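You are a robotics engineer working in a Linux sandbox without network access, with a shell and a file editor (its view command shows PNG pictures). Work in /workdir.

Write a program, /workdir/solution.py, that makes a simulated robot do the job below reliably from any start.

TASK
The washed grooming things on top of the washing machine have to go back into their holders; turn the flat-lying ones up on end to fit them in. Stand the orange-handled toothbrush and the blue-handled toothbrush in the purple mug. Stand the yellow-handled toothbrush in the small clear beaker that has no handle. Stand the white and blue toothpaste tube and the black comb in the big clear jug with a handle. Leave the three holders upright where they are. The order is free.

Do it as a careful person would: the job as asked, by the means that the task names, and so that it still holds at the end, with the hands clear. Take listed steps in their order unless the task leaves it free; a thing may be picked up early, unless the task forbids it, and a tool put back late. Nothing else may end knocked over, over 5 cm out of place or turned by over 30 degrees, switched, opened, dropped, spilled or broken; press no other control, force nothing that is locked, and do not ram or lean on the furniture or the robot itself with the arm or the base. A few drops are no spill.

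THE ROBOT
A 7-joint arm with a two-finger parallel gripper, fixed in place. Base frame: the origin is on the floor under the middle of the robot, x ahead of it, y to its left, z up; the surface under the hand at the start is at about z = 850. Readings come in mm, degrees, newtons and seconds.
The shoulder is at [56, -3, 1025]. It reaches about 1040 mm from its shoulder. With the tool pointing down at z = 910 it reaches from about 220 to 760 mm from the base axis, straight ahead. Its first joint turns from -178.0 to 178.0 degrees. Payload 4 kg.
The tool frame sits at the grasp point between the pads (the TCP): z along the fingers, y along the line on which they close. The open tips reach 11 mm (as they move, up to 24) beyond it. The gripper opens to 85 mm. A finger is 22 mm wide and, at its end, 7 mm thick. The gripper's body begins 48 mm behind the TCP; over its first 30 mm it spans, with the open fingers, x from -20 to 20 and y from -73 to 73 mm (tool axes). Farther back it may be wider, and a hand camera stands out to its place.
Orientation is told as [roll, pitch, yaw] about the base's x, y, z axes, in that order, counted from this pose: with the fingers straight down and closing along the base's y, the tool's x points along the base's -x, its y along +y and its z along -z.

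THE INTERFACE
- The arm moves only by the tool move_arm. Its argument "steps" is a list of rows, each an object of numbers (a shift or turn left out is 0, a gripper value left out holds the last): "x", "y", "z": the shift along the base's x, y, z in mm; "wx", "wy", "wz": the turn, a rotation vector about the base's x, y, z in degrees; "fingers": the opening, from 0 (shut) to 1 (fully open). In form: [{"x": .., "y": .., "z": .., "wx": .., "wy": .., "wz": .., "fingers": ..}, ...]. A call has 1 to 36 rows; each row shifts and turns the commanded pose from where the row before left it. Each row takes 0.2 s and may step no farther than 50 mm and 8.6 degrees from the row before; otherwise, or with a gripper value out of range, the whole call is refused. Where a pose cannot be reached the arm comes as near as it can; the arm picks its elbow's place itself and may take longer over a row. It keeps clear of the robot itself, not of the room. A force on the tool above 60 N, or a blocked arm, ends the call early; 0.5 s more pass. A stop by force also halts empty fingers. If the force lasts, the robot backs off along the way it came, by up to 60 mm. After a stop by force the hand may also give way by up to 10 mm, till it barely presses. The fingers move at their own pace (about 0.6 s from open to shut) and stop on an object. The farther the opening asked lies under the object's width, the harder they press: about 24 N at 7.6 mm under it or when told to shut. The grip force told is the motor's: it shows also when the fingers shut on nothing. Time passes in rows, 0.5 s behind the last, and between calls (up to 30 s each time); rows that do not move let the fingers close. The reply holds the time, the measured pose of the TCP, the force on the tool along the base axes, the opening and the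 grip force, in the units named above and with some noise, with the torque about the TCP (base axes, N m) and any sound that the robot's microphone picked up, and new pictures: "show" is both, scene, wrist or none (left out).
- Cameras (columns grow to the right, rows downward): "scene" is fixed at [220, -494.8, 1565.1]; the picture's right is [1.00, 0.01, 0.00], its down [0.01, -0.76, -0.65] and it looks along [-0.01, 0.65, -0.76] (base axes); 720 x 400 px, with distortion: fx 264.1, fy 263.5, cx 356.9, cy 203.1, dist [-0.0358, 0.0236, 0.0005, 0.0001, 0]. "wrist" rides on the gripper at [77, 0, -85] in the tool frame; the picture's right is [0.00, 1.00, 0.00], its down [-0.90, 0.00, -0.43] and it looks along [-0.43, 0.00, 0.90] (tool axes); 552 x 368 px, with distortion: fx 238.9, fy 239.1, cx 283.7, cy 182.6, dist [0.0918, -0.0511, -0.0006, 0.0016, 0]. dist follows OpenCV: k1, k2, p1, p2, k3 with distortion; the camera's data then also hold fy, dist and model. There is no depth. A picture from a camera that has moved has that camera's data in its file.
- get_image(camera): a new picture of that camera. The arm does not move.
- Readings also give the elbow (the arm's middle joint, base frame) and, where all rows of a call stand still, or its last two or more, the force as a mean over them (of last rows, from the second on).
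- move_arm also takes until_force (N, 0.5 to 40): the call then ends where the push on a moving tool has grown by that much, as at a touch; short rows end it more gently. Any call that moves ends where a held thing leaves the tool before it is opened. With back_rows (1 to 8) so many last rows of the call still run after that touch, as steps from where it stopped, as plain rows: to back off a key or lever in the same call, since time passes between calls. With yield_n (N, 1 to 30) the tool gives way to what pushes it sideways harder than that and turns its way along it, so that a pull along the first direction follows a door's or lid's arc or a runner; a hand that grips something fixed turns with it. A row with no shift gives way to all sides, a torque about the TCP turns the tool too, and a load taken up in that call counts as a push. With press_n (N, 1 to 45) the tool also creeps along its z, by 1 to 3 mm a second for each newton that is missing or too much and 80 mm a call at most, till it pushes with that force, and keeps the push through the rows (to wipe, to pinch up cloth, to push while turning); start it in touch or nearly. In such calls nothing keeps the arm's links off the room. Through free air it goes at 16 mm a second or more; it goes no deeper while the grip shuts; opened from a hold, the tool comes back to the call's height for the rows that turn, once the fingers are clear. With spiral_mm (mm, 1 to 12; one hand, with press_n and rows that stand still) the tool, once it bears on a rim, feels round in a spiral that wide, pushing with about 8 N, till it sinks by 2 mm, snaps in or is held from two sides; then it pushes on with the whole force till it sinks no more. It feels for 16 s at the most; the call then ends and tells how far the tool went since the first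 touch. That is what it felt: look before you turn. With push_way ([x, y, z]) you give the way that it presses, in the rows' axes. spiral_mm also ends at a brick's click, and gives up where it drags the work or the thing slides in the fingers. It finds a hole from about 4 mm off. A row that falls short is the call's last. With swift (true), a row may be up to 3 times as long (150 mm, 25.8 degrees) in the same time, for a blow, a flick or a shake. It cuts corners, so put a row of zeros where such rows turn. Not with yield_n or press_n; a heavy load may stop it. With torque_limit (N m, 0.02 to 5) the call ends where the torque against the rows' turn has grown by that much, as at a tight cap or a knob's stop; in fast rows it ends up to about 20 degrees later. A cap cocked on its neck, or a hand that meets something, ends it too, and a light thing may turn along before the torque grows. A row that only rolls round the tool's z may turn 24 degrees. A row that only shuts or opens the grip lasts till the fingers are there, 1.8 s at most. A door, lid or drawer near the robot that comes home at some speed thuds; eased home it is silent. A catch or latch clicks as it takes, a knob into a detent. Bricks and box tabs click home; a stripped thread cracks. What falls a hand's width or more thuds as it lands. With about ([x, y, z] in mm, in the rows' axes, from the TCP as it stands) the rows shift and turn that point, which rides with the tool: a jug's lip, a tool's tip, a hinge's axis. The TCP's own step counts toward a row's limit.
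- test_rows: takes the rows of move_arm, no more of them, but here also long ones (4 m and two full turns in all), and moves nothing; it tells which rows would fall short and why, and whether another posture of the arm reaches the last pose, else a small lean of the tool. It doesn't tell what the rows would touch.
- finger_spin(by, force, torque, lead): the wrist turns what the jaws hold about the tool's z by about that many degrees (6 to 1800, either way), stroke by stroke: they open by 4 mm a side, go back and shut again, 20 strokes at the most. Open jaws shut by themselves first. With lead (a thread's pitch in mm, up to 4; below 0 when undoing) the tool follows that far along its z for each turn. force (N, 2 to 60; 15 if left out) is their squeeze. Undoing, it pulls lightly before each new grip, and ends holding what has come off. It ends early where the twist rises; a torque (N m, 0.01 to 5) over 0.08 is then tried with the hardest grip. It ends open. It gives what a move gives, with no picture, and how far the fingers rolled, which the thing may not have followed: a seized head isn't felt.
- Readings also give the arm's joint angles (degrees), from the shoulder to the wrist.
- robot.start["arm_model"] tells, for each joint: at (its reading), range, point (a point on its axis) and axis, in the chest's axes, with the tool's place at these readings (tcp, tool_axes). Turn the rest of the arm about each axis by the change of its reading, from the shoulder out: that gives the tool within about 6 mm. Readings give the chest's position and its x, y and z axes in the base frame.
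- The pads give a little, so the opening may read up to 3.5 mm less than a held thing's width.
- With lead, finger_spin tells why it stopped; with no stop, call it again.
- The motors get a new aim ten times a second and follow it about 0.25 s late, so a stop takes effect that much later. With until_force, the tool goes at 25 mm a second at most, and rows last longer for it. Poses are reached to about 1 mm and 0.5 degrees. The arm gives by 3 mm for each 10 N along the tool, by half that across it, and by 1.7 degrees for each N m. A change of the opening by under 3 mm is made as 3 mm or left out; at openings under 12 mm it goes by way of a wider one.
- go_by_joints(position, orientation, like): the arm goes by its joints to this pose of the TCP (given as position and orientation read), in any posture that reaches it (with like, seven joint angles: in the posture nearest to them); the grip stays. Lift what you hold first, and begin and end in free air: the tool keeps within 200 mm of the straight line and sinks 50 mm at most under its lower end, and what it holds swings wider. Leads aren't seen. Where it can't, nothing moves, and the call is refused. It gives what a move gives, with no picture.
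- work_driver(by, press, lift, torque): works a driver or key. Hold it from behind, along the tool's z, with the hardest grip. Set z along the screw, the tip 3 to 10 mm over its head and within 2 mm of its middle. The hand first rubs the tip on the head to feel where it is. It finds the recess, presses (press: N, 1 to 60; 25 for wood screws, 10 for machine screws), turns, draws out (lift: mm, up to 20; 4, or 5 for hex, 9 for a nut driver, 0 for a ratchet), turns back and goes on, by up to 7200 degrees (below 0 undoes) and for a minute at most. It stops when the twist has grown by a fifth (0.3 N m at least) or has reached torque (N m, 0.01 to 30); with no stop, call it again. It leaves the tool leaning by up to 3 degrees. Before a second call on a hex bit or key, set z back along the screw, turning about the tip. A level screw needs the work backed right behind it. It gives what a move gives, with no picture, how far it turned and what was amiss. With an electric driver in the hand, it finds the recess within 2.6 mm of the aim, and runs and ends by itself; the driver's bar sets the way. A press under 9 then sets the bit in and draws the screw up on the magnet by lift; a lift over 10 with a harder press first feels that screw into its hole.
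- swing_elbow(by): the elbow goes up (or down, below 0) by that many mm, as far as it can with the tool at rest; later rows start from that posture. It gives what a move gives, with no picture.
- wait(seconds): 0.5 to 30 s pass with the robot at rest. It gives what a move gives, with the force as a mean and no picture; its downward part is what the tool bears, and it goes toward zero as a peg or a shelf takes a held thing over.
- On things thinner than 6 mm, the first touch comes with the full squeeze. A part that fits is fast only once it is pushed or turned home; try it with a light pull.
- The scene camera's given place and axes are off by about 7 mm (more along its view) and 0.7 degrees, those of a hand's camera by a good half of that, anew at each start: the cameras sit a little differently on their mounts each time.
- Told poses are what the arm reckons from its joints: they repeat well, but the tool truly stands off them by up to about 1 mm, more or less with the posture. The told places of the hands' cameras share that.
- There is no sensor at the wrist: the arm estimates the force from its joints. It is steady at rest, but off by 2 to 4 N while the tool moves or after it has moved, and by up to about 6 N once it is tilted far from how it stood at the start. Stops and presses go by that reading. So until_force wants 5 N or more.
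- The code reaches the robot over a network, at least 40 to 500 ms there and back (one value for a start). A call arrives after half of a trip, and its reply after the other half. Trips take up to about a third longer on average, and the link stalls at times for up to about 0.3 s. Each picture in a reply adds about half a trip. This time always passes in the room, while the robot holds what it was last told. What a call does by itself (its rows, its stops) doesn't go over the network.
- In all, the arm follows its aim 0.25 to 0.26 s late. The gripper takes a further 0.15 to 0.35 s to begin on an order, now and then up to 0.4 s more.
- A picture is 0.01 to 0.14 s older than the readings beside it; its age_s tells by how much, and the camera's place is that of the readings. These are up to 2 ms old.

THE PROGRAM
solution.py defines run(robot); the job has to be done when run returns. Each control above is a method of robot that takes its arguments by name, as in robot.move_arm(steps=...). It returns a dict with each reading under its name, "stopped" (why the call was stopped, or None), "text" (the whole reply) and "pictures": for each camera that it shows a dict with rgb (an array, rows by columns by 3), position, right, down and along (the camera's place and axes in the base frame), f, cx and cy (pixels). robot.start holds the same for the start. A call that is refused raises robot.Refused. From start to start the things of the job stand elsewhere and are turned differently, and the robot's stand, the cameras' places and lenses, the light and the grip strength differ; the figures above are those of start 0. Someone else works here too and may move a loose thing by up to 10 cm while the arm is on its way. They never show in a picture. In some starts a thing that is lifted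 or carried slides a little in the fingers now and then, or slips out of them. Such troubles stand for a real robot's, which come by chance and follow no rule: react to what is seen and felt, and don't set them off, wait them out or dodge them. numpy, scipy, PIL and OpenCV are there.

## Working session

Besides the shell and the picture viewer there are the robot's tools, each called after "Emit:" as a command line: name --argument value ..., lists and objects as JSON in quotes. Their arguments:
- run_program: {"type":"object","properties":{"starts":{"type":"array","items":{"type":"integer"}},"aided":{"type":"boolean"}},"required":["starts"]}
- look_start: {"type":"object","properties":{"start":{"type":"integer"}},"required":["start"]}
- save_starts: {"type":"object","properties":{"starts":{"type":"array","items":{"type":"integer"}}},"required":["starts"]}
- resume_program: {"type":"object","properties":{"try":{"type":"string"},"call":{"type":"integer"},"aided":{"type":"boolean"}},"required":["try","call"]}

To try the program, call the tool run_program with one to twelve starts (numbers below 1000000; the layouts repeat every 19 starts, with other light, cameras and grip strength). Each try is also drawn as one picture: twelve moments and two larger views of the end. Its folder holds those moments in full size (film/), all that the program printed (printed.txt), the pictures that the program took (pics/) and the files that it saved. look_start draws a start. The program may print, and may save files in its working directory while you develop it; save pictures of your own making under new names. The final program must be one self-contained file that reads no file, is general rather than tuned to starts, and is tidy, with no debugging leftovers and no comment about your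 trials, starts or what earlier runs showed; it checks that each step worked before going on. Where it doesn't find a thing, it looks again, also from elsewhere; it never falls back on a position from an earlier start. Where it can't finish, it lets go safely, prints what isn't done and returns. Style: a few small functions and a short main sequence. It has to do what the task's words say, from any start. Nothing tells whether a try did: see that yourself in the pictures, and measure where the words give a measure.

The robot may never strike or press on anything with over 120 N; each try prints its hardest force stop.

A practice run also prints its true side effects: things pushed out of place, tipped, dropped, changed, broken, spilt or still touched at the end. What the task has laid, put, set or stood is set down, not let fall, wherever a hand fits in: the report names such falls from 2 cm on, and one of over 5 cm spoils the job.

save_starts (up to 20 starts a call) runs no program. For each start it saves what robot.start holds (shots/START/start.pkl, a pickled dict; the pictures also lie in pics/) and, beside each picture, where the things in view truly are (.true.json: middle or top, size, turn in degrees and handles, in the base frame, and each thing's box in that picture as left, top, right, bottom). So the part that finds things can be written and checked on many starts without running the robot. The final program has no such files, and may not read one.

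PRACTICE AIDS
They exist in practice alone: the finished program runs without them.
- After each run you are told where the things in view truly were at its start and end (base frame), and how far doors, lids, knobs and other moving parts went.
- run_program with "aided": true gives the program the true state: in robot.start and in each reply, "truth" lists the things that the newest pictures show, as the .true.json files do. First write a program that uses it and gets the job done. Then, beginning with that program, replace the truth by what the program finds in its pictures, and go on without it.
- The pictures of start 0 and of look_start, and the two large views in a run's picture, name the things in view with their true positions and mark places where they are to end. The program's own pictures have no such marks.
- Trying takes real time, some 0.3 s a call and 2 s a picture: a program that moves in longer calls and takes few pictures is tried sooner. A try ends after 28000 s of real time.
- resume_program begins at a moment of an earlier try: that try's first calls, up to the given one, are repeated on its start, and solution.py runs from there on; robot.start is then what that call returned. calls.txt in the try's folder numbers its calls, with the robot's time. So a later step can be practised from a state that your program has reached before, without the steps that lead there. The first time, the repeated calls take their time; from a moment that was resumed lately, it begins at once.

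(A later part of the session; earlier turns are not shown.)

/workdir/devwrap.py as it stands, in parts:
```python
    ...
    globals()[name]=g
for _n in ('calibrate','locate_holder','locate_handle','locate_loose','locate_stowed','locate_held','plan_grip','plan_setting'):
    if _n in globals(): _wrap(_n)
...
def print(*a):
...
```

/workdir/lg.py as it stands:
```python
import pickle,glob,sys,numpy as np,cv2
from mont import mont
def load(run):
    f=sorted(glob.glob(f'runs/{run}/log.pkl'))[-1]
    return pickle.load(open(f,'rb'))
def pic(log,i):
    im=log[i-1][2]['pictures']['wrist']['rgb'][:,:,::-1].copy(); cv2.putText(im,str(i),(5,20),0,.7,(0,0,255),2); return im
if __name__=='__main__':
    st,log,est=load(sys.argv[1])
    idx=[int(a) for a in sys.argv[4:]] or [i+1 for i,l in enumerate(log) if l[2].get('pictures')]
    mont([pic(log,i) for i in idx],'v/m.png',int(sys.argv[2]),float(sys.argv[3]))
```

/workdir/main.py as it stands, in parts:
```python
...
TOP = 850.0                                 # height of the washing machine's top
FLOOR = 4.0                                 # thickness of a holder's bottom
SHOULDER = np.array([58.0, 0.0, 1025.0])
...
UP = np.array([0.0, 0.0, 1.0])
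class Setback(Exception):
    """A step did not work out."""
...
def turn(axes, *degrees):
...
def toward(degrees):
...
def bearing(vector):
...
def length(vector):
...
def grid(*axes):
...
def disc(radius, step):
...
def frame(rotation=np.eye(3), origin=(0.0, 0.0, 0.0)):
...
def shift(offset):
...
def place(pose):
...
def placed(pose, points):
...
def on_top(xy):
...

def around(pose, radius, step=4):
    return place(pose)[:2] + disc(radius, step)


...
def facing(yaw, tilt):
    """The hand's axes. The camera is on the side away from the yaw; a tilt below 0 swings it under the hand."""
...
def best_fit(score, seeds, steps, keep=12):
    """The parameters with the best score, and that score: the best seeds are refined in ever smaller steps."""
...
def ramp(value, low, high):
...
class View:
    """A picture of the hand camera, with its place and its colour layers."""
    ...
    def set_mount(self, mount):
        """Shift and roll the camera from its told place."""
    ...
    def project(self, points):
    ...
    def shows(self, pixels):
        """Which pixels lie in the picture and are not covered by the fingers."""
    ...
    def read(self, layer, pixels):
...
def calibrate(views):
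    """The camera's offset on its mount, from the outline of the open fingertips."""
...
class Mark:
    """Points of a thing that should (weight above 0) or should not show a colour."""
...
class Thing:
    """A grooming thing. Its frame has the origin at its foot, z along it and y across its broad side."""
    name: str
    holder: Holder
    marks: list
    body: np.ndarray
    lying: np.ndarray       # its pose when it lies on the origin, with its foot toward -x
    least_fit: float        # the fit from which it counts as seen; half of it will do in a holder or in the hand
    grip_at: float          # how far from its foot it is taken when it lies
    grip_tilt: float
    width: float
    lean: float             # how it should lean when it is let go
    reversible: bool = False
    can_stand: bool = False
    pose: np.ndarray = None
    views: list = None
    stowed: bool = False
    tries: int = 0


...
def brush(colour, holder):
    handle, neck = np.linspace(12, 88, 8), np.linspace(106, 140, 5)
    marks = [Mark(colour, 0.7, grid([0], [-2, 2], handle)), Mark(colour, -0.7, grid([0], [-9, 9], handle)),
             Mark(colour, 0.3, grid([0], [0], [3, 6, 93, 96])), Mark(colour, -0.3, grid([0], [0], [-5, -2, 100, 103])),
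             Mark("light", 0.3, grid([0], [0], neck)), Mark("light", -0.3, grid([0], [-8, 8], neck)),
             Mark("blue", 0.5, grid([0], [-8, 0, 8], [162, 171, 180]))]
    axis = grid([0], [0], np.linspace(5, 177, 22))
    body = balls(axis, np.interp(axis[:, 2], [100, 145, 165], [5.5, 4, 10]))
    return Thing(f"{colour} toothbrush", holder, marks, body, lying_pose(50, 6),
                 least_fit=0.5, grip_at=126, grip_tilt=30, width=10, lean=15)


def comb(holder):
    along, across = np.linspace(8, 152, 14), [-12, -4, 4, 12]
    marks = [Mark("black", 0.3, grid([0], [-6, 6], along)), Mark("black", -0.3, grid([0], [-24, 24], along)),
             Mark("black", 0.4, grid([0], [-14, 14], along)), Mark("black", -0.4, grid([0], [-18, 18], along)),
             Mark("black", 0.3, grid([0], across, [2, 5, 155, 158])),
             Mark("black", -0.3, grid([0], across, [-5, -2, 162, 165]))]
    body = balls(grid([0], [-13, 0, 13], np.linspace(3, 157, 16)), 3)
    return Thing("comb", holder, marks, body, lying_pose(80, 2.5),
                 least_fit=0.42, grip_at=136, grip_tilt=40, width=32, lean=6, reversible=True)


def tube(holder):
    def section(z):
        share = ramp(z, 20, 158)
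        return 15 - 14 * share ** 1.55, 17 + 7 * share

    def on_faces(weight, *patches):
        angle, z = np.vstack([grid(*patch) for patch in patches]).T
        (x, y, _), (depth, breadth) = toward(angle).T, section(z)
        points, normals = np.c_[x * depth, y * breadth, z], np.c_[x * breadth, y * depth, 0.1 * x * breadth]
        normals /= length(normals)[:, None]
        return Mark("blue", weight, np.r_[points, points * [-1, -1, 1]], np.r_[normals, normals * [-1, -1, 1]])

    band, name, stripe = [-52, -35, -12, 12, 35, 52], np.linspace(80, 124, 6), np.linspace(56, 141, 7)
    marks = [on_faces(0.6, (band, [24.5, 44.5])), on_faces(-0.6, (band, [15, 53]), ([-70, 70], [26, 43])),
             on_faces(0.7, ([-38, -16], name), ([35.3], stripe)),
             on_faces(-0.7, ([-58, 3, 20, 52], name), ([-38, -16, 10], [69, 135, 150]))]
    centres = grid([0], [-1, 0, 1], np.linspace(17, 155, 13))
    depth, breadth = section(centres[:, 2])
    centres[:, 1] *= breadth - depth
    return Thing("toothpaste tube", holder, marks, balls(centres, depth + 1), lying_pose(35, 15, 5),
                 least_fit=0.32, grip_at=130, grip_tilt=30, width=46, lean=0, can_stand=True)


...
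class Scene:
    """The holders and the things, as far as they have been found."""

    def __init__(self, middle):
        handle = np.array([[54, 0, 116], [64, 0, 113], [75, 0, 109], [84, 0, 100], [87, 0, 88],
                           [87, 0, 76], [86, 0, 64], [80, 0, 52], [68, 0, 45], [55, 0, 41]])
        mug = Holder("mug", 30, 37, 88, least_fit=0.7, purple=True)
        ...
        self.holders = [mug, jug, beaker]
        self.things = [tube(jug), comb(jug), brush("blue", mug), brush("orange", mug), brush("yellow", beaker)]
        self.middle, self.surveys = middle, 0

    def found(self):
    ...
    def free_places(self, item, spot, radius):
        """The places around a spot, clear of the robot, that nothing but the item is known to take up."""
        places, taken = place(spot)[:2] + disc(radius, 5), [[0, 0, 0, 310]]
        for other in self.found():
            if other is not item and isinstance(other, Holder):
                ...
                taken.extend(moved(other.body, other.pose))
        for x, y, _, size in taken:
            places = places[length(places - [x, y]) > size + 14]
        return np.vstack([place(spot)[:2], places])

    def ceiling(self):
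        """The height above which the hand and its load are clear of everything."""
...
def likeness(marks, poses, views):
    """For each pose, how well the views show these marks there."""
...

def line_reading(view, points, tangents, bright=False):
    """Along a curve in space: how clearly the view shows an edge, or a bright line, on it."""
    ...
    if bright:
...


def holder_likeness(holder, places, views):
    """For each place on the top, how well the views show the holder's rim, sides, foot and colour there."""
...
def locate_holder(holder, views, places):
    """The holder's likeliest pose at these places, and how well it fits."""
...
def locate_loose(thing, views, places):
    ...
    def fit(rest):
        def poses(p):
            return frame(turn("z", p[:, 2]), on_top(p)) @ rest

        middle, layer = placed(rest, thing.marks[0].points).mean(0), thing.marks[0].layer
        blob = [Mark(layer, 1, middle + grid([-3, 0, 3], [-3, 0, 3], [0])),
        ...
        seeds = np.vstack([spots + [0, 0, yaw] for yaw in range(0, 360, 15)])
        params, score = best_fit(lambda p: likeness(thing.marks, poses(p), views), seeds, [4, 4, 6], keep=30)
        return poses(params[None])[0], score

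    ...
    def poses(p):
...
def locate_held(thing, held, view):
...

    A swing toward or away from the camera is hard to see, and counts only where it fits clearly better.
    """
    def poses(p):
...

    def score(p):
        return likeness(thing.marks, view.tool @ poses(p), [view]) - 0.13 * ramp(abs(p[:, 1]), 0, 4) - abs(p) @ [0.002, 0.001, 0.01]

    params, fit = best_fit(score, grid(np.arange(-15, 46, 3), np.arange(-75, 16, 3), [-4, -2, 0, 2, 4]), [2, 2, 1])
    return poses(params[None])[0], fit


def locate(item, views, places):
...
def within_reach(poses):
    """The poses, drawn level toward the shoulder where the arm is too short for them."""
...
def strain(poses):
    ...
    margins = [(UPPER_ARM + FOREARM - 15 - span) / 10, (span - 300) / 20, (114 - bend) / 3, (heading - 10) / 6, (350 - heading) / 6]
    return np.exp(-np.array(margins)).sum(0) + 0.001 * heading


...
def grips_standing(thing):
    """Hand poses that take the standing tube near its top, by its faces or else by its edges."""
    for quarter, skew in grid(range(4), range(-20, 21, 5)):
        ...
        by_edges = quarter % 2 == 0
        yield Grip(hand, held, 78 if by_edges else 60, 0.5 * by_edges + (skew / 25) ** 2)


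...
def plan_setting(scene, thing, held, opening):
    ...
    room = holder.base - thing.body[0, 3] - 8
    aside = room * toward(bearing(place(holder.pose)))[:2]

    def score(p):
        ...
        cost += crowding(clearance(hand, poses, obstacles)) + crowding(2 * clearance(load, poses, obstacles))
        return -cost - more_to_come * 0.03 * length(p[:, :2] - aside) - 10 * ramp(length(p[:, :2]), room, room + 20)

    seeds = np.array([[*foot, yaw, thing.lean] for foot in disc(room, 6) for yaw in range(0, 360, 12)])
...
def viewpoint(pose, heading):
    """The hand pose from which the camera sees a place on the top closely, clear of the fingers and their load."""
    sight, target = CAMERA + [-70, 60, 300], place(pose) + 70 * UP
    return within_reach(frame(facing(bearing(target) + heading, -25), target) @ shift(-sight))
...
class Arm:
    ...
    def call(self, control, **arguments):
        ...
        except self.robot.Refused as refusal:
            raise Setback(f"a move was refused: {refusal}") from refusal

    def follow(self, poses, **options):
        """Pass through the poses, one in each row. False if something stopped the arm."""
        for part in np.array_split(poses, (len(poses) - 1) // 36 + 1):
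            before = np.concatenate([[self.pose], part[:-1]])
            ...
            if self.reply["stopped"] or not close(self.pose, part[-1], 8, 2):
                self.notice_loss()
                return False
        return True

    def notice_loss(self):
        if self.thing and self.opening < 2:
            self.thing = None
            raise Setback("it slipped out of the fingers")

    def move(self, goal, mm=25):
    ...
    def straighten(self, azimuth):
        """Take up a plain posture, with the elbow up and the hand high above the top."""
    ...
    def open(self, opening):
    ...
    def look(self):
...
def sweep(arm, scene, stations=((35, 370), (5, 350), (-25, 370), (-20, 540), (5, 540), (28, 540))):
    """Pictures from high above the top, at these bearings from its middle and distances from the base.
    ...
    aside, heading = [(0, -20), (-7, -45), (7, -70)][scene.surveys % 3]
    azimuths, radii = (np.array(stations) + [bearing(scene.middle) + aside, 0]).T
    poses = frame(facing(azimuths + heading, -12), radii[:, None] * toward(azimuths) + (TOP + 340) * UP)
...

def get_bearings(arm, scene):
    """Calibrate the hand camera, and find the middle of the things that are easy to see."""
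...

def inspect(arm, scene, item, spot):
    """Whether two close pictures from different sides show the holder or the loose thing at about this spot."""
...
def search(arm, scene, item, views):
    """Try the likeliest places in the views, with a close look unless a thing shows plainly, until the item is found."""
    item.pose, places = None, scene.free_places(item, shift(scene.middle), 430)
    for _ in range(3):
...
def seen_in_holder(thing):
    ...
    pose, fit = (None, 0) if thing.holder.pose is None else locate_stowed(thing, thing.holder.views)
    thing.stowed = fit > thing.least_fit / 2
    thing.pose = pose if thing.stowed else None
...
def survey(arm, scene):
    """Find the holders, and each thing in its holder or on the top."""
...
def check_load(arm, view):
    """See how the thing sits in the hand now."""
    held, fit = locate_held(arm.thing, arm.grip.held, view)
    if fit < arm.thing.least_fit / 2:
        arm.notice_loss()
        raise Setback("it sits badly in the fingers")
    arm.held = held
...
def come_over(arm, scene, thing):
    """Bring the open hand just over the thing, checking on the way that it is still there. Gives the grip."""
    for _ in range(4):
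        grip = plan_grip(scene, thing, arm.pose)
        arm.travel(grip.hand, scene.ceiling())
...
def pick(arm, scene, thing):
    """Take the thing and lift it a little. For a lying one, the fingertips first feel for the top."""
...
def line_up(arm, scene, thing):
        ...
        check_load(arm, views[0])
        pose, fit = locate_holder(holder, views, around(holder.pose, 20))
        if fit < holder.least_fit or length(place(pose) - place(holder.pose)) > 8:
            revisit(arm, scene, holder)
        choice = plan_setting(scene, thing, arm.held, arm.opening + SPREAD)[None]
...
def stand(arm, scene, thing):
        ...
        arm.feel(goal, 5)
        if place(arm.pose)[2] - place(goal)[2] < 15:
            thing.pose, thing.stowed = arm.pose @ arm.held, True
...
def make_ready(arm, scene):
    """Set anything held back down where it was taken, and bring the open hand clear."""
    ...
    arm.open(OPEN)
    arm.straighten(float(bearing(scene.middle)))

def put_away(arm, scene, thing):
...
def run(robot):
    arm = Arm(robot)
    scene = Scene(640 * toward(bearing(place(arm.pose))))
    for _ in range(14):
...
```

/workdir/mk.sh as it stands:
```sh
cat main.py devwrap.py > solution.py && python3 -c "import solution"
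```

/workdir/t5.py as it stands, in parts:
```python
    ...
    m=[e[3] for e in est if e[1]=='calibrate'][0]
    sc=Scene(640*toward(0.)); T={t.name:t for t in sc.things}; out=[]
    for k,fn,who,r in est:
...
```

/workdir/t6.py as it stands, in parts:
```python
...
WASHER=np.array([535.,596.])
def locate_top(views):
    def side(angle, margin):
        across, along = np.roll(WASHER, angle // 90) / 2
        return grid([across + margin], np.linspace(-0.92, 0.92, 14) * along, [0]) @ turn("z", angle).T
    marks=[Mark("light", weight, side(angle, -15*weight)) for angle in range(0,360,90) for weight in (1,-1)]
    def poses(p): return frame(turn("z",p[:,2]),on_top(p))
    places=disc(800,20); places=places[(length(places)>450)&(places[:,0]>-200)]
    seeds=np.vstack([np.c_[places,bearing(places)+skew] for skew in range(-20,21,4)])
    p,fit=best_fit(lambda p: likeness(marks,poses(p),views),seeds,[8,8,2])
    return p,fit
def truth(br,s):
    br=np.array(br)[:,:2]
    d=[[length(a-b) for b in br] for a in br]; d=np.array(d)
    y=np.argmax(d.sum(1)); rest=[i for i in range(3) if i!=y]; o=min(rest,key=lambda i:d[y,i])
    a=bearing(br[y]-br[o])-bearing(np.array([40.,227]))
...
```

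View /workdir/v/m.png

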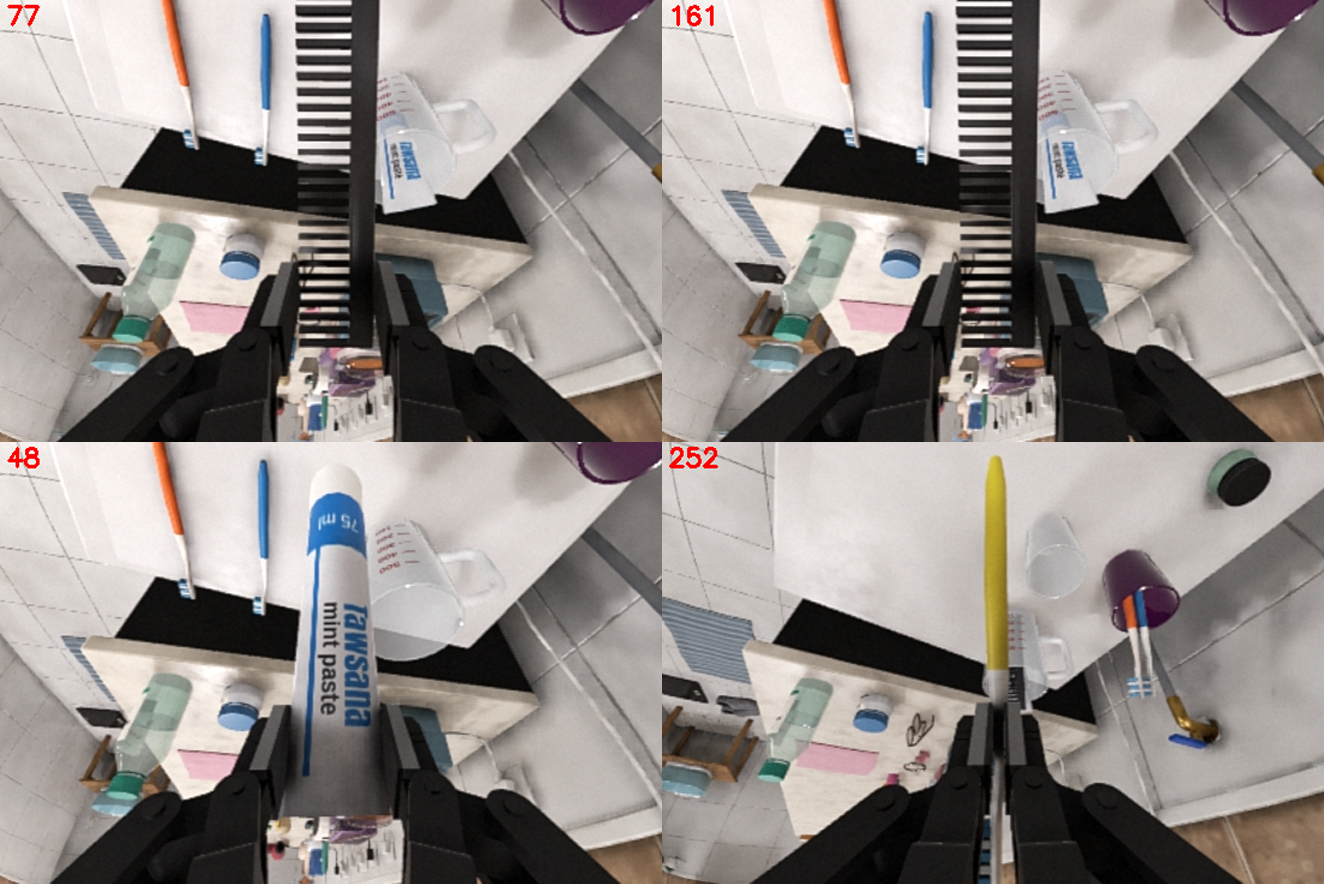

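```bash
cd /workdir && python3 - <<'E'
s=open('main.py').read()
def rep(a,b,n=1):
    global s
    assert s.count(a)==n,(a,s.count(a))
    s=s.replace(a,b)
rep('''FLOOR = 4.0  ''','''TOP_SIZE = np.array([535.0, 596.0])         # its depth and width
FLOOR = 4.0  ''')
# thresholds
rep('''    least_fit: float        # the fit from which it counts as seen; half of it will do in a holder or in the hand
''','''    least_fit: float        # the fit from which it counts as seen on the top
    faint_fit: float        # the fit that will do where it is partly hidden, in a holder or in the hand
''')
rep("least_fit=0.5, grip_at","least_fit=0.5, faint_fit=0.25, grip_at")
rep("least_fit=0.42, grip_at","least_fit=0.42, faint_fit=0.21, grip_at")
rep("least_fit=0.32, grip_at","least_fit=0.32, faint_fit=0.06, grip_at")
rep("fit > thing.least_fit / 2","fit > thing.faint_fit")
rep("fit < arm.thing.least_fit / 2","fit < arm.thing.faint_fit")
# the top
rep('''    """The holders and the things, as far as they have been found."""

    def __init__(self, middle):''','''    """The top, the holders and the things, as far as they have been found."""

    def __init__(self, top):''')
rep("self.middle, self.surveys = middle, 0","self.top, self.surveys = top, 0")
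rep('''        """The places around a spot, clear of the robot, that nothing but the item is known to take up."""
        places, taken = place(spot)[:2] + disc(radius, 5), [[0, 0, 0, 310]]
''','''        """The places on the top around a spot that nothing but the item is known to take up."""
        places, taken = around(spot, radius, 5), []
        places = places[(abs(placed(np.linalg.inv(self.top), on_top(places))[:, :2]) < TOP_SIZE / 2).all(1)]
''')
rep('''def line_reading(''','''def locate_top(views):
    """The pose of the washing machine's top, which is lighter than what lies around it, and how well it fits."""
    def side(angle, margin):
        across, along = np.roll(TOP_SIZE, angle // 90) / 2
        return grid([across + margin], np.linspace(-0.92, 0.92, 14) * along, [0]) @ turn("z", angle).T

    marks = [Mark("light", weight, side(angle, -15 * weight)) for angle in range(0, 360, 90) for weight in (1, -1)]
    azimuth, radius, skew = grid(np.arange(-100, 101, 2), np.arange(450, 801, 20), np.arange(-20, 21, 4)).T
    seeds = np.c_[radius[:, None] * toward(azimuth)[:, :2], azimuth + skew]
    params, fit = best_fit(lambda p: likeness(marks, flat_poses(p), views), seeds, [8, 8, 2])
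    return flat_poses(params[None])[0], fit


def line_reading(''')
rep('''def around(pose, radius, step=4):''','''def flat_poses(p):
    """Poses on the top, from rows of x, y and yaw."""
    return frame(turn("z", p[:, 2]), on_top(p))


def around(pose, radius, step):''')
rep('''        def poses(p):
            return frame(turn("z", p[:, 2]), on_top(p)) @ rest

''','')
rep('''lambda p: likeness(thing.marks, poses(p), views), seeds, [4, 4, 6], keep=30)
        return poses(params[None])[0], score''','''lambda p: likeness(thing.marks, flat_poses(p) @ rest, views), seeds, [4, 4, 6], keep=30)
        return flat_poses(params[None])[0] @ rest, score''')
rep("[bearing(scene.middle) + aside, 0]","[bearing(place(scene.top)) + aside, 0]")
a=s.index('def get_bearings'); b=s.index('def inspect')
s=s[:a]+'''def find_top(arm, scene):
    """Calibrate the hand camera and find the top, looking again from over its likeliest place until it shows well."""
    views = []
    for _ in range(3):
        views += sweep(arm, scene, [(-25, 420), (0, 480), (25, 420)])
        arm.mount = calibrate(views)
        for view in views:
            view.set_mount(arm.mount)
        scene.top, fit = locate_top(views)
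        if fit > 1.3:
            return


'''+s[b:]
rep("scene.free_places(item, shift(scene.middle), 430)","scene.free_places(item, scene.top, length(TOP_SIZE) / 2)")
rep("arm.straighten(float(bearing(scene.middle)))","arm.straighten(float(bearing(place(scene.top))))")
rep("        get_bearings(arm, scene)","        find_top(arm, scene)")
rep("Scene(640 * toward(bearing(place(arm.pose))))","Scene(arm.pose)")
# held prior
rep('''    A swing toward or away from the camera is hard to see, and counts only where it fits clearly better.
''','''    These are hard to tell apart, so a change counts only where it fits clearly better, all the more one against gravity.
''')
rep('''        return likeness(thing.marks, view.tool @ poses(p), [view]) - 0.13 * ramp(abs(p[:, 1]), 0, 4) - abs(p) @ [0.002, 0.001, 0.01]

    params, fit = best_fit(score, grid(np.arange(-15, 46, 3), np.arange(-75, 16, 3), [-4, -2, 0, 2, 4]), [2, 2, 1])''','''        doubt = 0.06 * ramp(-p[:, 1], 0, 4) + 0.3 * ramp(p[:, 1], 0, 6) + 0.3 * ramp(-p[:, 0], 3, 9) + abs(p) @ [0.002, 0.001, 0.01]
        return likeness(thing.marks, view.tool @ poses(p), [view]) - doubt

    params, fit = best_fit(score, grid(np.arange(-9, 46, 3), np.arange(-75, 10, 3), [-4, -2, 0, 2, 4]), [2, 2, 1])''')
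# tube grip
rep('''take the standing tube near its top, by its faces or else by its edges."""''','''take the standing tube near its top, by its edges or else by its faces, which taper."""''')
rep("0.5 * by_edges + (skew / 25) ** 2","(0 if by_edges else 1.5) + (skew / 20) ** 2")
# setting
rep('''    aside = room * toward(bearing(place(holder.pose)))[:2]
''','')
rep('''        return -cost - more_to_come * 0.03 * length(p[:, :2] - aside) - 10 * ramp(length(p[:, :2]), room, room + 20)
''','''        cost += more_to_come * 0.05 * length(p[:, :2] - room * toward(p[:, 2])[:, :2])
        return -cost - 10 * ramp(length(p[:, :2]), room, room + 20)
''')
rep("+ 0.001 * heading","+ 0.002 * abs(heading - 55)")
rep("CAMERA + [-70, 60, 300]","CAMERA + [-70, 100, 300]")
rep('''        pose, fit = locate_holder(holder, views, around(holder.pose, 20))
        if fit < holder.least_fit or length(place(pose) - place(holder.pose)) > 8:
''','''        if holder_likeness(holder, on_top(around(holder.pose, 4, 2)), views).max() < 0.85 * holder.least_fit:
''')
rep("place(arm.pose)[2] - place(goal)[2] < 15","place(arm.pose)[2] - place(goal)[2] < 30")
open('main.py','w').write(s)
E
sed -i "s/('calibrate','locate_holder'/('calibrate','locate_top','locate_holder'/" devwrap.py; sh mk.sh
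sed -i 's/Scene(640\*toward(0.))/Scene(np.eye(4))/' t5.py
python3 t5.py 008_start0 008_start1 009_start4 009_start6 009_start7 009_start2| awk '{printf "%s | ", $0} NR%2==0{print ""}' | sed 's/  */ /g'
```

```text
46 toot d[19.4 -4.4 22.1] e[ 0.3 -0.4 8.4] 0.33 | 91 toot d[-2.2 -1.8 3.9] e[-0.3 -0.5 1.9] 0.42 | 
144 comb d[0.3 0.5 0.2] e[-1. 1.1 -2.7] 0.63 | 146 comb d[-0.1 -0.2 4.1] e[-0.7 1.1 0.3] 0.63 | 
149 comb d[-0. -0.3 -0. ] e[-1.8 0.1 -2.7] 0.40 | 173 blue d[-0.9 0. -0.3] e[-0.6 4.5 -0.4] 0.77 | 
175 blue d[-0.7 0. 0.8] e[-0.9 4.6 0.7] 0.71 | 178 blue d[ 0.6 -0. 0.2] e[0.5 4.8 0.2] 0.70 | 
202 oran d[ 1.8 -0. 1. ] e[0.5 4.3 0.6] 0.73 | 204 oran d[ 1.8 -0. 1. ] e[0.5 4.8 0.9] 0.79 | 
207 oran d[ 3.3 -0.8 1.9] e[1.4 4.6 0.8] 0.75 | 231 yell d[2. 0. 1.2] e[1.1 5. 0.4] 0.70 | 
233 yell d[ 2.5 -0.6 1.4] e[1.6 4.2 1.1] 0.70 | 236 yell d[ 2.7 -0.8 1.6] e[1.6 4.5 1.5] 0.64 | 
42 toot d[-5. 1. 10.4] e[1.8 0.1 2.7] 0.61 | 44 toot d[-6.2 1.4 9.9] e[0.9 0.8 2.5] 0.47 | 
47 toot d[-6.4 0.7 9.8] e[0.4 0.5 2.4] 0.52 | 71 comb d[-0.4 1.6 -0.3] e[1.2 0.6 0.1] 0.67 | 
73 comb d[-2.3 -0.4 -1.9] e[-0.3 0.2 -0.7] 0.53 | 81 comb d[-1.4 -5.6 -1.1] e[ 1.3 -1.1 -0.5] 0.44 | 
105 blue d[0.2 0. 0.1] e[0.9 4.1 1.2] 0.81 | 107 blue d[0.2 0. 0.1] e[1.6 4.5 1.1] 0.74 | 
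114 blue d[-1.4 -0. -0.5] e[-0.6 4.9 0.2] 0.73 | 138 oran d[1. 0. 0.6] e[1.8 4. 1.7] 0.79 | 
140 oran d[1.2 0. 0.7] e[2. 4.4 2.1] 0.80 | 143 oran d[ 4.8 -0.9 2.8] e[3.7 4.3 2.9] 0.74 | 
167 yell d[2.9 0.1 1.7] e[2.8 4.1 2.2] 0.71 | 169 yell d[-1.6 -1.6 0.7] e[-0.6 4.1 -2.2] 0.58 | 
172 yell d[-1.7 -2. 0.3] e[-0.1 4.6 -2.5] 0.53 | Traceback (most recent call last):
  File "/workdir/t5.py", line 15, in <module>
    e=(placed(v.tool@h,[[0,0,mid]])[0]-t['centre'])@v.tool[:3,:3]
                                       ~^^^^^^^^^^
TypeError: 'NoneType' object is not subscriptable
```

```bash
cd /workdir && sed -i 's/^            e=(placed/            if t is None: continue\n            e=(placed/' t5.py && python3 t5.py 009_start4 009_start6 009_start7 009_start2| grep -v -E "blue|oran|yell" | awk '{printf "%s | ", $0} NR%2==0{print ""}' | sed 's/  */ /g'; cat > t8.py <<'E'
from main import *
import t6,ds
class A:
    def look_from(s,p,c): return p
for s in (0,1,2,3,4,9):
    st,log,T=ds.load(s); tr=t6.truth(T['brushes'],s); top=flat_poses(tr[None])[0]; sc=Scene(top)
    P=placed(top,grid(np.linspace(230,-230,8),np.linspace(260,-260,9),[60])); n=0
    v0=View(log[0][1],np.zeros(4)); rel=np.linalg.inv(v0.tool)@frame(v0.axes,v0.eye); out=[]
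    for k in range(3):
        sc.surveys=k; n=0
        for p in within_reach(sweep(A(),sc)):
            c=p@rel; v0.eye,v0.axes=place(c),c[:3,:3]; n=n+v0.shows(v0.project(P))
        out.append(n.reshape(8,9))
    print(s); print('\n'.join('   '.join(''.join(map(str,o[i])) for o in out) for i in range(8)))
E
python3 t8.py
```

```text
42 toot d[0.7 4.5 4.1] e[0.2 0.4 6.8] 0.43 | 44 toot d[0.6 3.8 4.8] e[-0.7 0.5 7. ] 0.51 | 
47 toot d[1.4 2.5 4.7] e[-0.9 0.7 7.2] 0.51 | 71 comb d[-0. 0.1 3.1] e[ 0.3 -0.3 0.1] 0.55 | 
73 comb d[ 0.4 -0.3 1.4] e[-0.4 -0.7 -0.2] 0.62 | 97 comb d[-38.2 1.1 32.7] e[-4. 0.2 -1.1] 0.49 | 
100 comb d[-29.4 -0.8 25.6] e[-1. 0.1 -5. ] 0.53 | 43 toot d[-3.8 0.1 5.8] e[ 1.2 -1.3 1.4] 0.32 | 
104 comb d[0.5 0.7 0.4] e[-1.5 -0.5 -1. ] 0.51 | 106 comb d[-11.9 0.2 15.4] e[-0.9 -0.1 0.8] 0.47 | 
109 comb d[-11.3 -0.9 16.1] e[ 0.6 -0.8 1.3] 0.38 | 117 comb d[-9.5 0. 15.2] e[-1.1 -0.3 -0.4] 0.51 | 
120 comb d[-8.8 -1.1 12.7] e[-1.5 -1.1 -1.6] 0.38 | 128 comb d[-7.3 -0.3 14.1] e[-0.7 -0. 0.4] 0.51 | 
131 comb d[-7.4 -1.3 11.2] e[-1.4 0.1 -1.7] 0.38 | 194 comb d[-0.8 0.9 3.7] e[0.2 0.1 0.8] 0.50 | 
196 comb d[-1.8 0.7 2.7] e[-0.8 -0.2 0.2] 0.51 | 199 comb d[-1.5 -1. 5.6] e[ 0.1 -1.4 2.1] 0.41 | 
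46 toot d[-3.7 1. 5.2] e[-0.2 0.1 1.2] 0.53 | 48 toot d[-3.4 0.7 5.7] e[0.5 0.3 1.4] 0.57 | 
51 toot d[-4.1 0. 7.1] e[-0.6 0.1 1.6] 0.58 | 75 comb d[0. 0. 0.] e[-2.7 -0.4 -0.1] 0.48 | 
77 comb d[1.9 0.4 0.5] e[-0.2 -0.1 -0.3] 0.49 | 159 comb d[-0.4 -0. -0.1] e[-2.5 -0.2 -0.2] 0.49 | 
161 comb d[1.9 0.5 0.7] e[-0.5 -0.2 -0.6] 0.51 | 168 comb d[-1.1 -0.4 -0.4] e[-3.8 0.1 -1.6] 0.50 | 
42 toot d[-1. 0.4 3.1] e[ 0.7 -0.1 0.5] 0.41 | 44 toot d[ 0. -0.9 4.1] e[ 1.3 -0.5 1.5] 0.50 | 
47 toot d[-0.2 -1.1 3.9] e[ 1.7 -0.7 1.4] 0.50 | 72 comb d[1.5 0.2 1.2] e[ 0.5 -1.5 -0.7] 0.37 | 
75 comb d[2.7 1.7 2.3] e[ 1.7 -0.6 -0.5] 0.49 | 79 comb d[-0.1 4.2 0. ] e[-1.6 -0.4 -2.3] 0.59 | 
0
331343332   034333444   234334444
331455432   134433334   244444455
332555553   144443444   244444554
444566653   234444544   244445544
444566653   233445455   344435444
444555554   233344565   344446443
333345444   223334566   234445544
222223323   111333545   223445655
1
333343332   134333333   234434443
333455442   134433444   244434445
333455543   144443444   244444454
444556653   234444544   444444554
444566653   233445555   344435544
344556544   233344555   334445443
333355544   123344566   234445543
222233324   111334565   223446554
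2
333355443   134433434   234434444
333455543   144443344   244444455
444556653   134444644   244445554
444566653   234445555   344445544
444556554   333445455   344445443
333455544   233344566   234445543
222233344   113334565   233446554
122223323   111233445   223446664
3
333244331   134433343   224434444
333455543   134443444   244444455
444555564   234444444   244445455
444566653   233445554   344445544
344556653   233445455   344445444
333555544   133345565   234445443
222233444   113334566   234445543
122223223   111234555   223446654
4
333243332   134433233   124433443
333455443   134443433   234434443
433455543   144443334   244444455
444566663   234444644   344445554
444566653   233445554   344435544
345556554   233445455   344445443
333455544   123345566   234445443
222233444   112334565   234446554
9
332355432   134433334   244444455
333555543   244443444   244444454
443556653   244444544   344444544
444566653   234445555   344435544
444556554   233444555   344445443
333455444   233344566   234445544
322233324   113334555   233446655
222222322   111223445   223445665
```

```bash
cd /workdir && cat > dev_hold.py <<'E'


def run(robot):
    arm = Arm(robot); scene = Scene(arm.pose)
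    try:
        make_ready(arm, scene); find_top(arm, scene); survey(arm, scene)
        thing = scene.things[0]
        pick(arm, scene, thing)
        print('width', arm.opening)
        for i in range(16):
            spot = scene.top @ shift([-20, 90 if i % 2 else -90, 0])
            v = arm.look_from([viewpoint(spot, -55) if i % 4 < 2 else frame(facing(bearing(place(spot)) - 30, -45), place(spot) + 300 * UP)], scene.ceiling())
            check_load(arm, v[0])
    except Setback as e:
        print(e)
        arm.call('wait', seconds=2)
        arm.look()
E
cat main.py dev_hold.py devwrap.py > solution.py
```

```text
(no output)
```

Emit:
run_program --starts '[0,1,4,6]' --aided true

```text
start 0: the program ran to its end; ended at 121 s after 47 calls; force stops 0; side effects: mint paste is still touched; picture: runs/010_start0/film.png
truly, at the start (base frame, mm): toothbrush middle [421.0, -221.0, 856.0], turned 22.0 degrees; purple tooth mug middle [679.0, -16.0, 894.0], turned -98.0 degrees; toothbrush middle [510.0, -229.0, 856.0], turned 22.0 degrees; mint paste tube middle [506.0, 224.0, 929.0], turned -176.0 degrees; measuring jug middle [638.0, -225.0, 913.0], turned -167.0 degrees; comb middle [574.0, -10.0, 852.0], turned 63.0 degrees; toothbrush middle [461.0, 6.0, 856.0], turned 22.0 degrees; rinsing beaker middle [732.0, 201.0, 893.0], turned 142.0 degrees; washing machine programme dial middle [324.0, 10.0, 760.0], turned to 0.0 degrees (shut 0.0, open 300.0); washing machine soap drawer middle [427.0, 195.0, 747.0], slid to 0.0 (shut 0.0, open 160.0)
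truly, at the end (base frame, mm): toothbrush middle [421.0, -221.0, 856.0], turned 22.0 degrees; purple tooth mug middle [679.0, -16.0, 894.0], turned -98.0 degrees; toothbrush middle [510.0, -229.0, 856.0], turned 22.0 degrees; mint paste tube middle [501.0, 236.0, 931.0], turned 107.0 degrees; measuring jug middle [638.0, -225.0, 913.0], turned -167.0 degrees; comb middle [574.0, -10.0, 852.0], turned 63.0 degrees; toothbrush middle [461.0, 6.0, 856.0], turned 22.0 degrees; rinsing beaker middle [732.0, 201.0, 893.0], turned 142.0 degrees; washing machine soap drawer middle [427.0, 195.0, 747.0], slid to 0.0 (shut 0.0, open 160.0); hair wax jar lid middle [770.0, 100.0, 883.0], turned -90.0 degrees; hair wax jar middle [770.0, 100.0, 867.0], turned -90.0 degrees; washing machine programme dial middle [324.0, 10.0, 760.0], turned to 0.0 degrees (shut 0.0, open 300.0)
truly, parts that move: washing machine programme dial turns from 0 (shut) to 300 (open) degrees: 0 at the start, 0 to 0 on the way, 0 at the end; washing machine soap drawer slides from 0 (shut) to 160 (open) mm: 0 at the start, 0 to 0 on the way, 0 at the end; washer tap lever turns from 0 (shut) to 90 (open) degrees: 90 at the start, 90 to 90 on the way, 90 at the end; ultrasonic cleaner lid turns from 0 (shut) to 100 (open) degrees: -0 at the start, -0 to -0 on the way, -0 at the end; hand soap bottle pump slides from 0 (shut) to 13 (open) mm: -0 at the start, -0 to -0 on the way, -0 at the end
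[45] the arm did not get where it should

start 1: the program ran to its end; ended at 110 s after 46 calls; force stops 0; side effects: none; picture: runs/010_start1/film.png
truly, at the start (base frame, mm): toothbrush middle [489.0, 106.0, 856.0], turned 68.0 degrees; purple tooth mug middle [580.0, 502.0, 894.0], turned -138.0 degrees; toothbrush middle [558.0, 164.0, 856.0], turned 68.0 degrees; mint paste tube middle [477.0, 692.0, 929.0], turned 123.0 degrees; measuring jug middle [692.0, 275.0, 913.0], turned 27.0 degrees; comb middle [368.0, 476.0, 852.0], turned 54.0 degrees; toothbrush middle [356.0, 295.0, 856.0], turned 68.0 degrees; rinsing beaker middle [265.0, 494.0, 893.0], turned -139.0 degrees; mouthwash bottle cap middle [636.0, -99.0, 1051.0], turned -45.0 degrees
truly, at the end (base frame, mm): toothbrush middle [489.0, 106.0, 856.0], turned 68.0 degrees; purple tooth mug middle [580.0, 502.0, 894.0], turned -138.0 degrees; toothbrush middle [558.0, 164.0, 856.0], turned 68.0 degrees; mint paste tube middle [277.0, 355.0, 862.0], turned 95.0 degrees; measuring jug middle [692.0, 275.0, 913.0], turned 27.0 degrees; comb middle [368.0, 476.0, 852.0], turned 54.0 degrees; toothbrush middle [358.0, 274.0, 856.0], turned 109.0 degrees; rinsing beaker middle [265.0, 494.0, 893.0], turned -139.0 degrees; hair wax jar lid middle [509.0, 580.0, 883.0], turned -45.0 degrees; hair wax jar middle [509.0, 580.0, 867.0], turned -45.0 degrees
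truly, parts that move: washing machine programme dial turns from 0 (shut) to 300 (open) degrees: 0 at the start, 0 to 0 on the way, 0 at the end; washer tap lever turns from 0 (shut) to 90 (open) degrees: 90 at the start, 90 to 90 on the way, 90 at the end; ultrasonic cleaner lid turns from 0 (shut) to 100 (open) degrees: -0 at the start, -0 to -0 on the way, -0 at the end; washing machine soap drawer slides from 0 (shut) to 160 (open) mm: 0 at the start, 0 to 0 on the way, 0 at the end; hand soap bottle pump slides from 0 (shut) to 13 (open) mm: -0 at the start, -0 to -0 on the way, -0 at the end
[42] width 39.6
[44] it slipped out of the fingers

start 4: the program ran to its end; ended at 172 s after 76 calls; force stops 0; side effects: mint paste is still touched; picture: runs/010_start4/film.png
truly, at the start (base frame, mm): toothbrush middle [524.0, 71.0, 856.0], turned 67.0 degrees; purple tooth mug middle [489.0, 616.0, 894.0], turned 173.0 degrees; toothbrush middle [593.0, 128.0, 856.0], turned 67.0 degrees; mint paste tube middle [366.0, 533.0, 929.0], turned 160.0 degrees; measuring jug middle [664.0, 346.0, 913.0], turned -132.0 degrees; comb middle [456.0, 304.0, 852.0], turned 135.0 degrees; toothbrush middle [392.0, 260.0, 856.0], turned 67.0 degrees; rinsing beaker middle [218.0, 405.0, 893.0], turned 114.0 degrees
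truly, at the end (base frame, mm): toothbrush middle [524.0, 71.0, 856.0], turned 67.0 degrees; purple tooth mug middle [489.0, 616.0, 894.0], turned 173.0 degrees; toothbrush middle [593.0, 128.0, 856.0], turned 67.0 degrees; mint paste tube middle [432.0, 399.0, 1090.0], turned 93.0 degrees; measuring jug middle [664.0, 346.0, 913.0], turned -132.0 degrees; comb middle [456.0, 304.0, 852.0], turned 135.0 degrees; toothbrush middle [392.0, 260.0, 856.0], turned 67.0 degrees; rinsing beaker middle [218.0, 405.0, 893.0], turned 114.0 degrees; hair wax jar lid middle [544.0, 544.0, 883.0], turned -45.0 degrees; hair wax jar middle [544.0, 544.0, 867.0], turned -45.0 degrees
truly, parts that move: washing machine programme dial turns from 0 (shut) to 300 (open) degrees: 0 at the start, 0 to 0 on the way, 0 at the end; washing machine soap drawer slides from 0 (shut) to 160 (open) mm: 0 at the start, 0 to 0 on the way, 0 at the end; hand soap bottle pump slides from 0 (shut) to 13 (open) mm: -0 at the start, -0 to -0 on the way, -0 at the end; washer tap lever turns from 0 (shut) to 90 (open) degrees: 90 at the start, 90 to 90 on the way, 90 at the end
[43] width 38.7

start 6: the program ran to its end; ended at 166 s after 63 calls; force stops 0; side effects: none; picture: runs/010_start6/film.png
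truly, at the start (base frame, mm): toothbrush middle [454.0, 71.0, 856.0], turned 67.0 degrees; purple tooth mug middle [560.0, 491.0, 894.0], turned -52.0 degrees; toothbrush middle [523.0, 128.0, 856.0], turned 67.0 degrees; mint paste tube middle [288.0, 533.0, 929.0], turned -61.0 degrees; measuring jug middle [744.0, 287.0, 913.0], turned -49.0 degrees; comb middle [396.0, 265.0, 852.0], turned 136.0 degrees; toothbrush middle [321.0, 260.0, 856.0], turned 67.0 degrees; rinsing beaker middle [339.0, 590.0, 893.0], turned 136.0 degrees; mouthwash bottle cap middle [601.0, -134.0, 1051.0], turned -45.0 degrees; mouthwash bottle middle [601.0, -134.0, 974.0], turned -45.0 degrees; cold cream jar lid middle [686.0, -64.0, 939.0], turned -35.0 degrees; cold cream jar middle [686.0, -64.0, 916.0], turned -35.0 degrees
truly, at the end (base frame, mm): toothbrush middle [454.0, 71.0, 856.0], turned 67.0 degrees; purple tooth mug middle [560.0, 491.0, 894.0], turned -52.0 degrees; toothbrush middle [523.0, 128.0, 856.0], turned 67.0 degrees; mint paste tube middle [190.0, 485.0, 862.0], turned 59.0 degrees; measuring jug middle [744.0, 287.0, 913.0], turned -49.0 degrees; comb middle [396.0, 265.0, 852.0], turned 136.0 degrees; toothbrush middle [321.0, 260.0, 856.0], turned 67.0 degrees; rinsing beaker middle [339.0, 590.0, 893.0], turned 136.0 degrees; hair wax jar lid middle [474.0, 544.0, 883.0], turned -45.0 degrees; hair wax jar middle [474.0, 544.0, 867.0], turned -45.0 degrees
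truly, parts that move: washing machine soap drawer slides from 0 (shut) to 160 (open) mm: 0 at the start, 0 to 0 on the way, 0 at the end; washing machine programme dial turns from 0 (shut) to 300 (open) degrees: 0 at the start, 0 to 0 on the way, 0 at the end; washer tap lever turns from 0 (shut) to 90 (open) degrees: 90 at the start, 90 to 90 on the way, 90 at the end; hand soap bottle pump slides from 0 (shut) to 13 (open) mm: -0 at the start, -0 to -0 on the way, -0 at the end; ultrasonic cleaner lid turns from 0 (shut) to 100 (open) degrees: -0 at the start, -0 to -0 on the way, -0 at the end; ultrasonic cleaner start button slides from 0 (shut) to 3 (open) mm: -0 at the start, -0 to -0 on the way, -0 at the end
[60] width 40.0
[61] it slipped out of the fingers
```

```bash
cd /workdir && python3 sl.py 010_start{0,1,4,6}; python3 tr.py 010_start0 33 47; python3 tr.py 010_start1 38 46;  python3 tr.py 010_start6 26 63 est; python3 tr.py 010_start6 57 63
```

```text
010_start0 
010_start1 mint paste tube w40 8s [43 +6.8s d[183, 16, 106] w10.1] LOST@44
010_start4 
010_start6 mint paste tube w40 8s [61 +5.5s d[239, 113, 97] w1.6] LOST@62
33 holder beaker <[732.7 195.8 850. ] z-az 0 lean 0 x-az 0> 0.45 
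33 loose blue <[ 512.5 -141.1 856. ] z-az -90 lean 90 x-az 90> 0.83 
33 loose orange <[ 422.6 -131.4 856. ] z-az -90 lean 90 x-az 90> 0.83 
33 loose yellow <[464.6 95.7 856. ] z-az -90 lean 90 x-az 90> 0.73 
33 loose comb <[535.2 -85.2 852.5] z-az 62 lean 90 x-az -118> 0.56 
33 loose tube <[507.3 218.5 850. ] z-az 0 lean 0 x-az 91> 0.30 
34 mv 14 t 94.5 [ 428.9 112.5 1118. 3.3 -24.9] F [0.1, -0.7, 0.5] w 85.2 
36 mv 12 t 98.9 [ 381.3 257. 1118. -66.7 -24.8] F [-0.8, -1.5, -0.5] w 85.2 
37 loose tube <[506.3 221.7 850. ] z-az 0 lean 0 x-az 95> 0.55 
37 plan_grip tube hand [503.3 229.6 988.5 -69.6 -45. ] held [ 91.9 -0. 103.9] open 78 
38 mv 7 t 103.6 [ 503.5 229.7 1046.1 -69.9 -45.4] F [-0.6, -0.2, -0.4] w 85.2 
39 mv 1 t 104.8 [ 503.1 229.9 1046.4 -69.7 -45.4] F [-0.1, -0.6, 0.5] w 78.0 
40 mv 1 t 105.8 [ 503.8 229.4 1038.5 -69.7 -44.8] F [-0.1, -0.6, -0.2] w 78.0 
41 loose tube <[507.2 224.5 850. ] z-az 0 lean 0 x-az 93> 0.65 
41 plan_grip tube hand [504.5 232.6 988.5 -71.6 -45. ] held [ 91.9 -0. 103.9] open 78 
42 mv 1 t 109.8 [ 505. 232.1 1033. -71.6 -44.7] F [0.0, 0.1, 0.5] w 78.0 
43 mv 12 t 113.0 [504.6 232.2 989.2 -71.5 -45.2] F [-0.2, 0.1, -0.8] w 78.0 
44 mv 1 t 115.4 [504.8 232.4 989.6 -71.5 -45.3] F [-1.0, -0.8, 1.7] w 39.6 
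45 mv 4 t 116.9 [ 505.2 232.3 1028.6 -71.5 -45. ] F [-0.8, -0.5, -2.1] w 2.4 stopped in row 4: the held thing left the tool; the commanded pose is now the measured one 
45 PRINT the arm did not get where it should
45     TRUE tube [502, 236, 932] y107 t2
46 wait 0 t 119.7 [ 504.9 232.1 1028.6 -71.5 -45.1] F [-0.9, -1.3, -2.0] w 2.4 
38 mv 1 t 93.2 [ 471.4 686.1 1033.8 32. -45. ] F [-2.4, -1.4, -3.2] w 78.5 
39 mv 12 t 96.2 [469.6 686.1 987.3 32. -45. ] F [-0.3, 0.1, -2.3] w 78.0 
40 mv 1 t 98.3 [469.4 685.9 988.7 32. -45. ] F [0.1, -0.5, -0.3] w 39.6 
41 mv 5 t 100.0 [ 469.7 685.8 1027.4 32. -45. ] F [1.6, -1.0, -5.4] w 39.6 
41     TRUE tube [478, 692, 968] y123 t1
42 held tube <[ 89.3 1. 103.2] z-az -179 lean 136 x-az -179> 0.65 
42 PRINT width 39.6
43 mv 21 t 105.1 [ 404.7 331.3 1133.3 -13.1 -29.6] F [-0.1, 1.3, -2.4] w 10.1 stopped in row 18: the held thing left the tool; the commanded pose is now the measured one 
43     TRUE tube [299, 373, 890] y105 t83
44 held tube <[ 91.9 -0. 103.9] z-az 180 lean 135 x-az -180> 0.00 
44 PRINT it slipped out of the fingers
44     TRUE tube [277, 355, 862] y95 t95; br [358, 274, 856] y109 t90
45 wait 0 t 108.9 [ 404.9 331.2 1133.3 -13.1 -29.6] F [0.6, 1.2, -1.7] w 0.0 
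27 holder mug <[568.7 490.1 850. ] z-az 0 lean 0 x-az 0> 1.19 
31 holder mug <[561.3 488.1 850. ] z-az 0 lean 0 x-az 0> 1.13 
31 holder jug <[760.9 265.4 850. ] z-az 0 lean 0 x-az 0> 0.59 
35 holder jug <[760.1 267.3 850. ] z-az 0 lean 0 x-az 0> 0.61 
35 handle jug <[760.1 267.3 850. ] z-az 0 lean 0 x-az 136> 
35 holder beaker <[828.1 269.6 850. ] z-az 0 lean 0 x-az 0> 0.30 
39 holder beaker <[820.8 267.5 850. ] z-az 0 lean 0 x-az 0> 0.14 
39 holder beaker <[484.5 537.3 850. ] z-az 0 lean 0 x-az 0> 0.27 
43 holder beaker <[474. 532.9 850. ] z-az 0 lean 0 x-az 0> 0.19 
43 holder beaker <[341.8 588.8 850. ] z-az 0 lean 0 x-az 0> 0.22 
47 holder beaker <[340.2 587.1 850. ] z-az 0 lean 0 x-az 0> 0.39 
47 loose blue <[463.8 193.5 856. ] z-az -45 lean 90 x-az 135> 0.87 
47 loose orange <[394.5 135.8 856. ] z-az -45 lean 90 x-az 135> 0.87 
47 loose yellow <[262.8 325.9 856. ] z-az -45 lean 90 x-az 135> 0.70 
47 loose comb <[457.9 206. 852.5] z-az 136 lean 90 x-az -44> 0.66 
47 loose tube <[292.9 530.4 850. ] z-az 0 lean 0 x-az 29> 0.50 
51 loose tube <[291.7 530.4 850. ] z-az 0 lean 0 x-az -151> 0.62 
51 plan_grip tube hand [284.2 526.2 988.5 29.1 -45. ] held [ 91.9 0. 103.9] open 78 
55 loose tube <[291.4 532.1 850. ] z-az 0 lean 0 x-az -155> 0.75 
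55 plan_grip tube hand [283.8 528.5 988.5 25.5 -45. ] held [ 91.9 0. 103.9] open 78 
58     TRUE tube [290, 532, 929] y-61 t1
59     TRUE tube [290, 533, 968] y-61 t2
60 held tube <[ 90.6 0.9 111.5] z-az -179 lean 138 x-az 1> 0.66 
60 PRINT width 40.0
61 mv 17 t 161.9 [ 322.1 352.9 1142.7 -2.4 -34.2] F [0.6, 2.0, -0.2] w 1.6 stopped in row 12: the held thing left the tool; the commanded pose is now the measured one 
61 PRINT it slipped out of the fingers
61     TRUE tube [180, 476, 869] y57 t90
62 wait 0 t 164.6 [ 322. 352.7 1142.9 -2.5 -34.2] F [0.2, 2.5, -0.7] w 0.0 
62     TRUE tube [190, 485, 862] y59 t95
57 mv 12 t 154.4 [284.3 527.2 987.7 25.7 -45.1] F [0.0, 1.1, 0.6] w 78.4 
58 mv 1 t 156.4 [284. 527.1 988.7 25.7 -45.2] F [0.0, 0.9, 3.8] w 40.0 
58     TRUE tube [290, 532, 929] y-61 t1
59 mv 5 t 158.0 [ 283.9 528. 1027.7 25.6 -45.2] F [-1.3, 3.8, -1.3] w 40.0 
59     TRUE tube [290, 533, 968] y-61 t2
60 held tube <[ 90.6 0.9 111.5] z-az -179 lean 138 x-az 1> 0.66 
60 PRINT width 40.0
61 mv 17 t 161.9 [ 322.1 352.9 1142.7 -2.4 -34.2] F [0.6, 2.0, -0.2] w 1.6 stopped in row 12: the held thing left the tool; the commanded pose is now the measured one 
61 PRINT it slipped out of the fingers
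61     TRUE tube [180, 476, 869] y57 t90
62 wait 0 t 164.6 [ 322. 352.7 1142.9 -2.5 -34.2] F [0.2, 2.5, -0.7] w 0.0 
62     TRUE tube [190, 485, 862] y59 t95
```

```bash
cd /workdir && python3 - <<'E'
s=open('main.py').read()
def rep(a,b,n=1):
    global s
    assert s.count(a)==n,(a,s.count(a))
    s=s.replace(a,b)
rep('''            raise Setback(f"a move was refused: {refusal}") from refusal
''','''            raise Setback(f"a move was refused: {refusal}") from refusal
        if self.thing and self.opening < 1.5:
            self.thing = None
            raise Setback("it slipped out of the fingers")
''')
rep('''                self.notice_loss()
                return False
        return True

    def notice_loss(self):
        if self.thing and self.opening < 2:
            self.thing = None
            raise Setback("it slipped out of the fingers")
''','''                self.call("wait", seconds=0.5)
                return False
        return True
''')
rep('''        arm.notice_loss()
''','')
rep('''        for x, y, _, size in taken:
            places = places[length(places - [x, y]) > size + 14]''','''        for x, y, _, size in taken:
            places = places[length(places - [x, y]) > size + (item.base if isinstance(item, Holder) else 12)]''')
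rep('''    for _ in range(3):
        guess, fit = locate(item, views, places)''','''    for _ in range(4):
        guess, fit = locate(item, views, places)''')
open('main.py','w').write(s)
E
cat > dev_tube.py <<'E'


_Scene = Scene
class Scene(_Scene):
    pass
def run(robot):
    arm = Arm(robot); scene = Scene(arm.pose)
    for _ in range(4):
      try:
        make_ready(arm, scene)
        if not scene.found(): find_top(arm, scene)
        survey(arm, scene)
        for thing in scene.things[:2]:
            if not thing.stowed: put_away(arm, scene, thing)
        break
      except Setback as e:
        print(e)
E
cat main.py dev_tube.py devwrap.py > solution.py; python3 -c "import solution"
```

```text
(no output)
```

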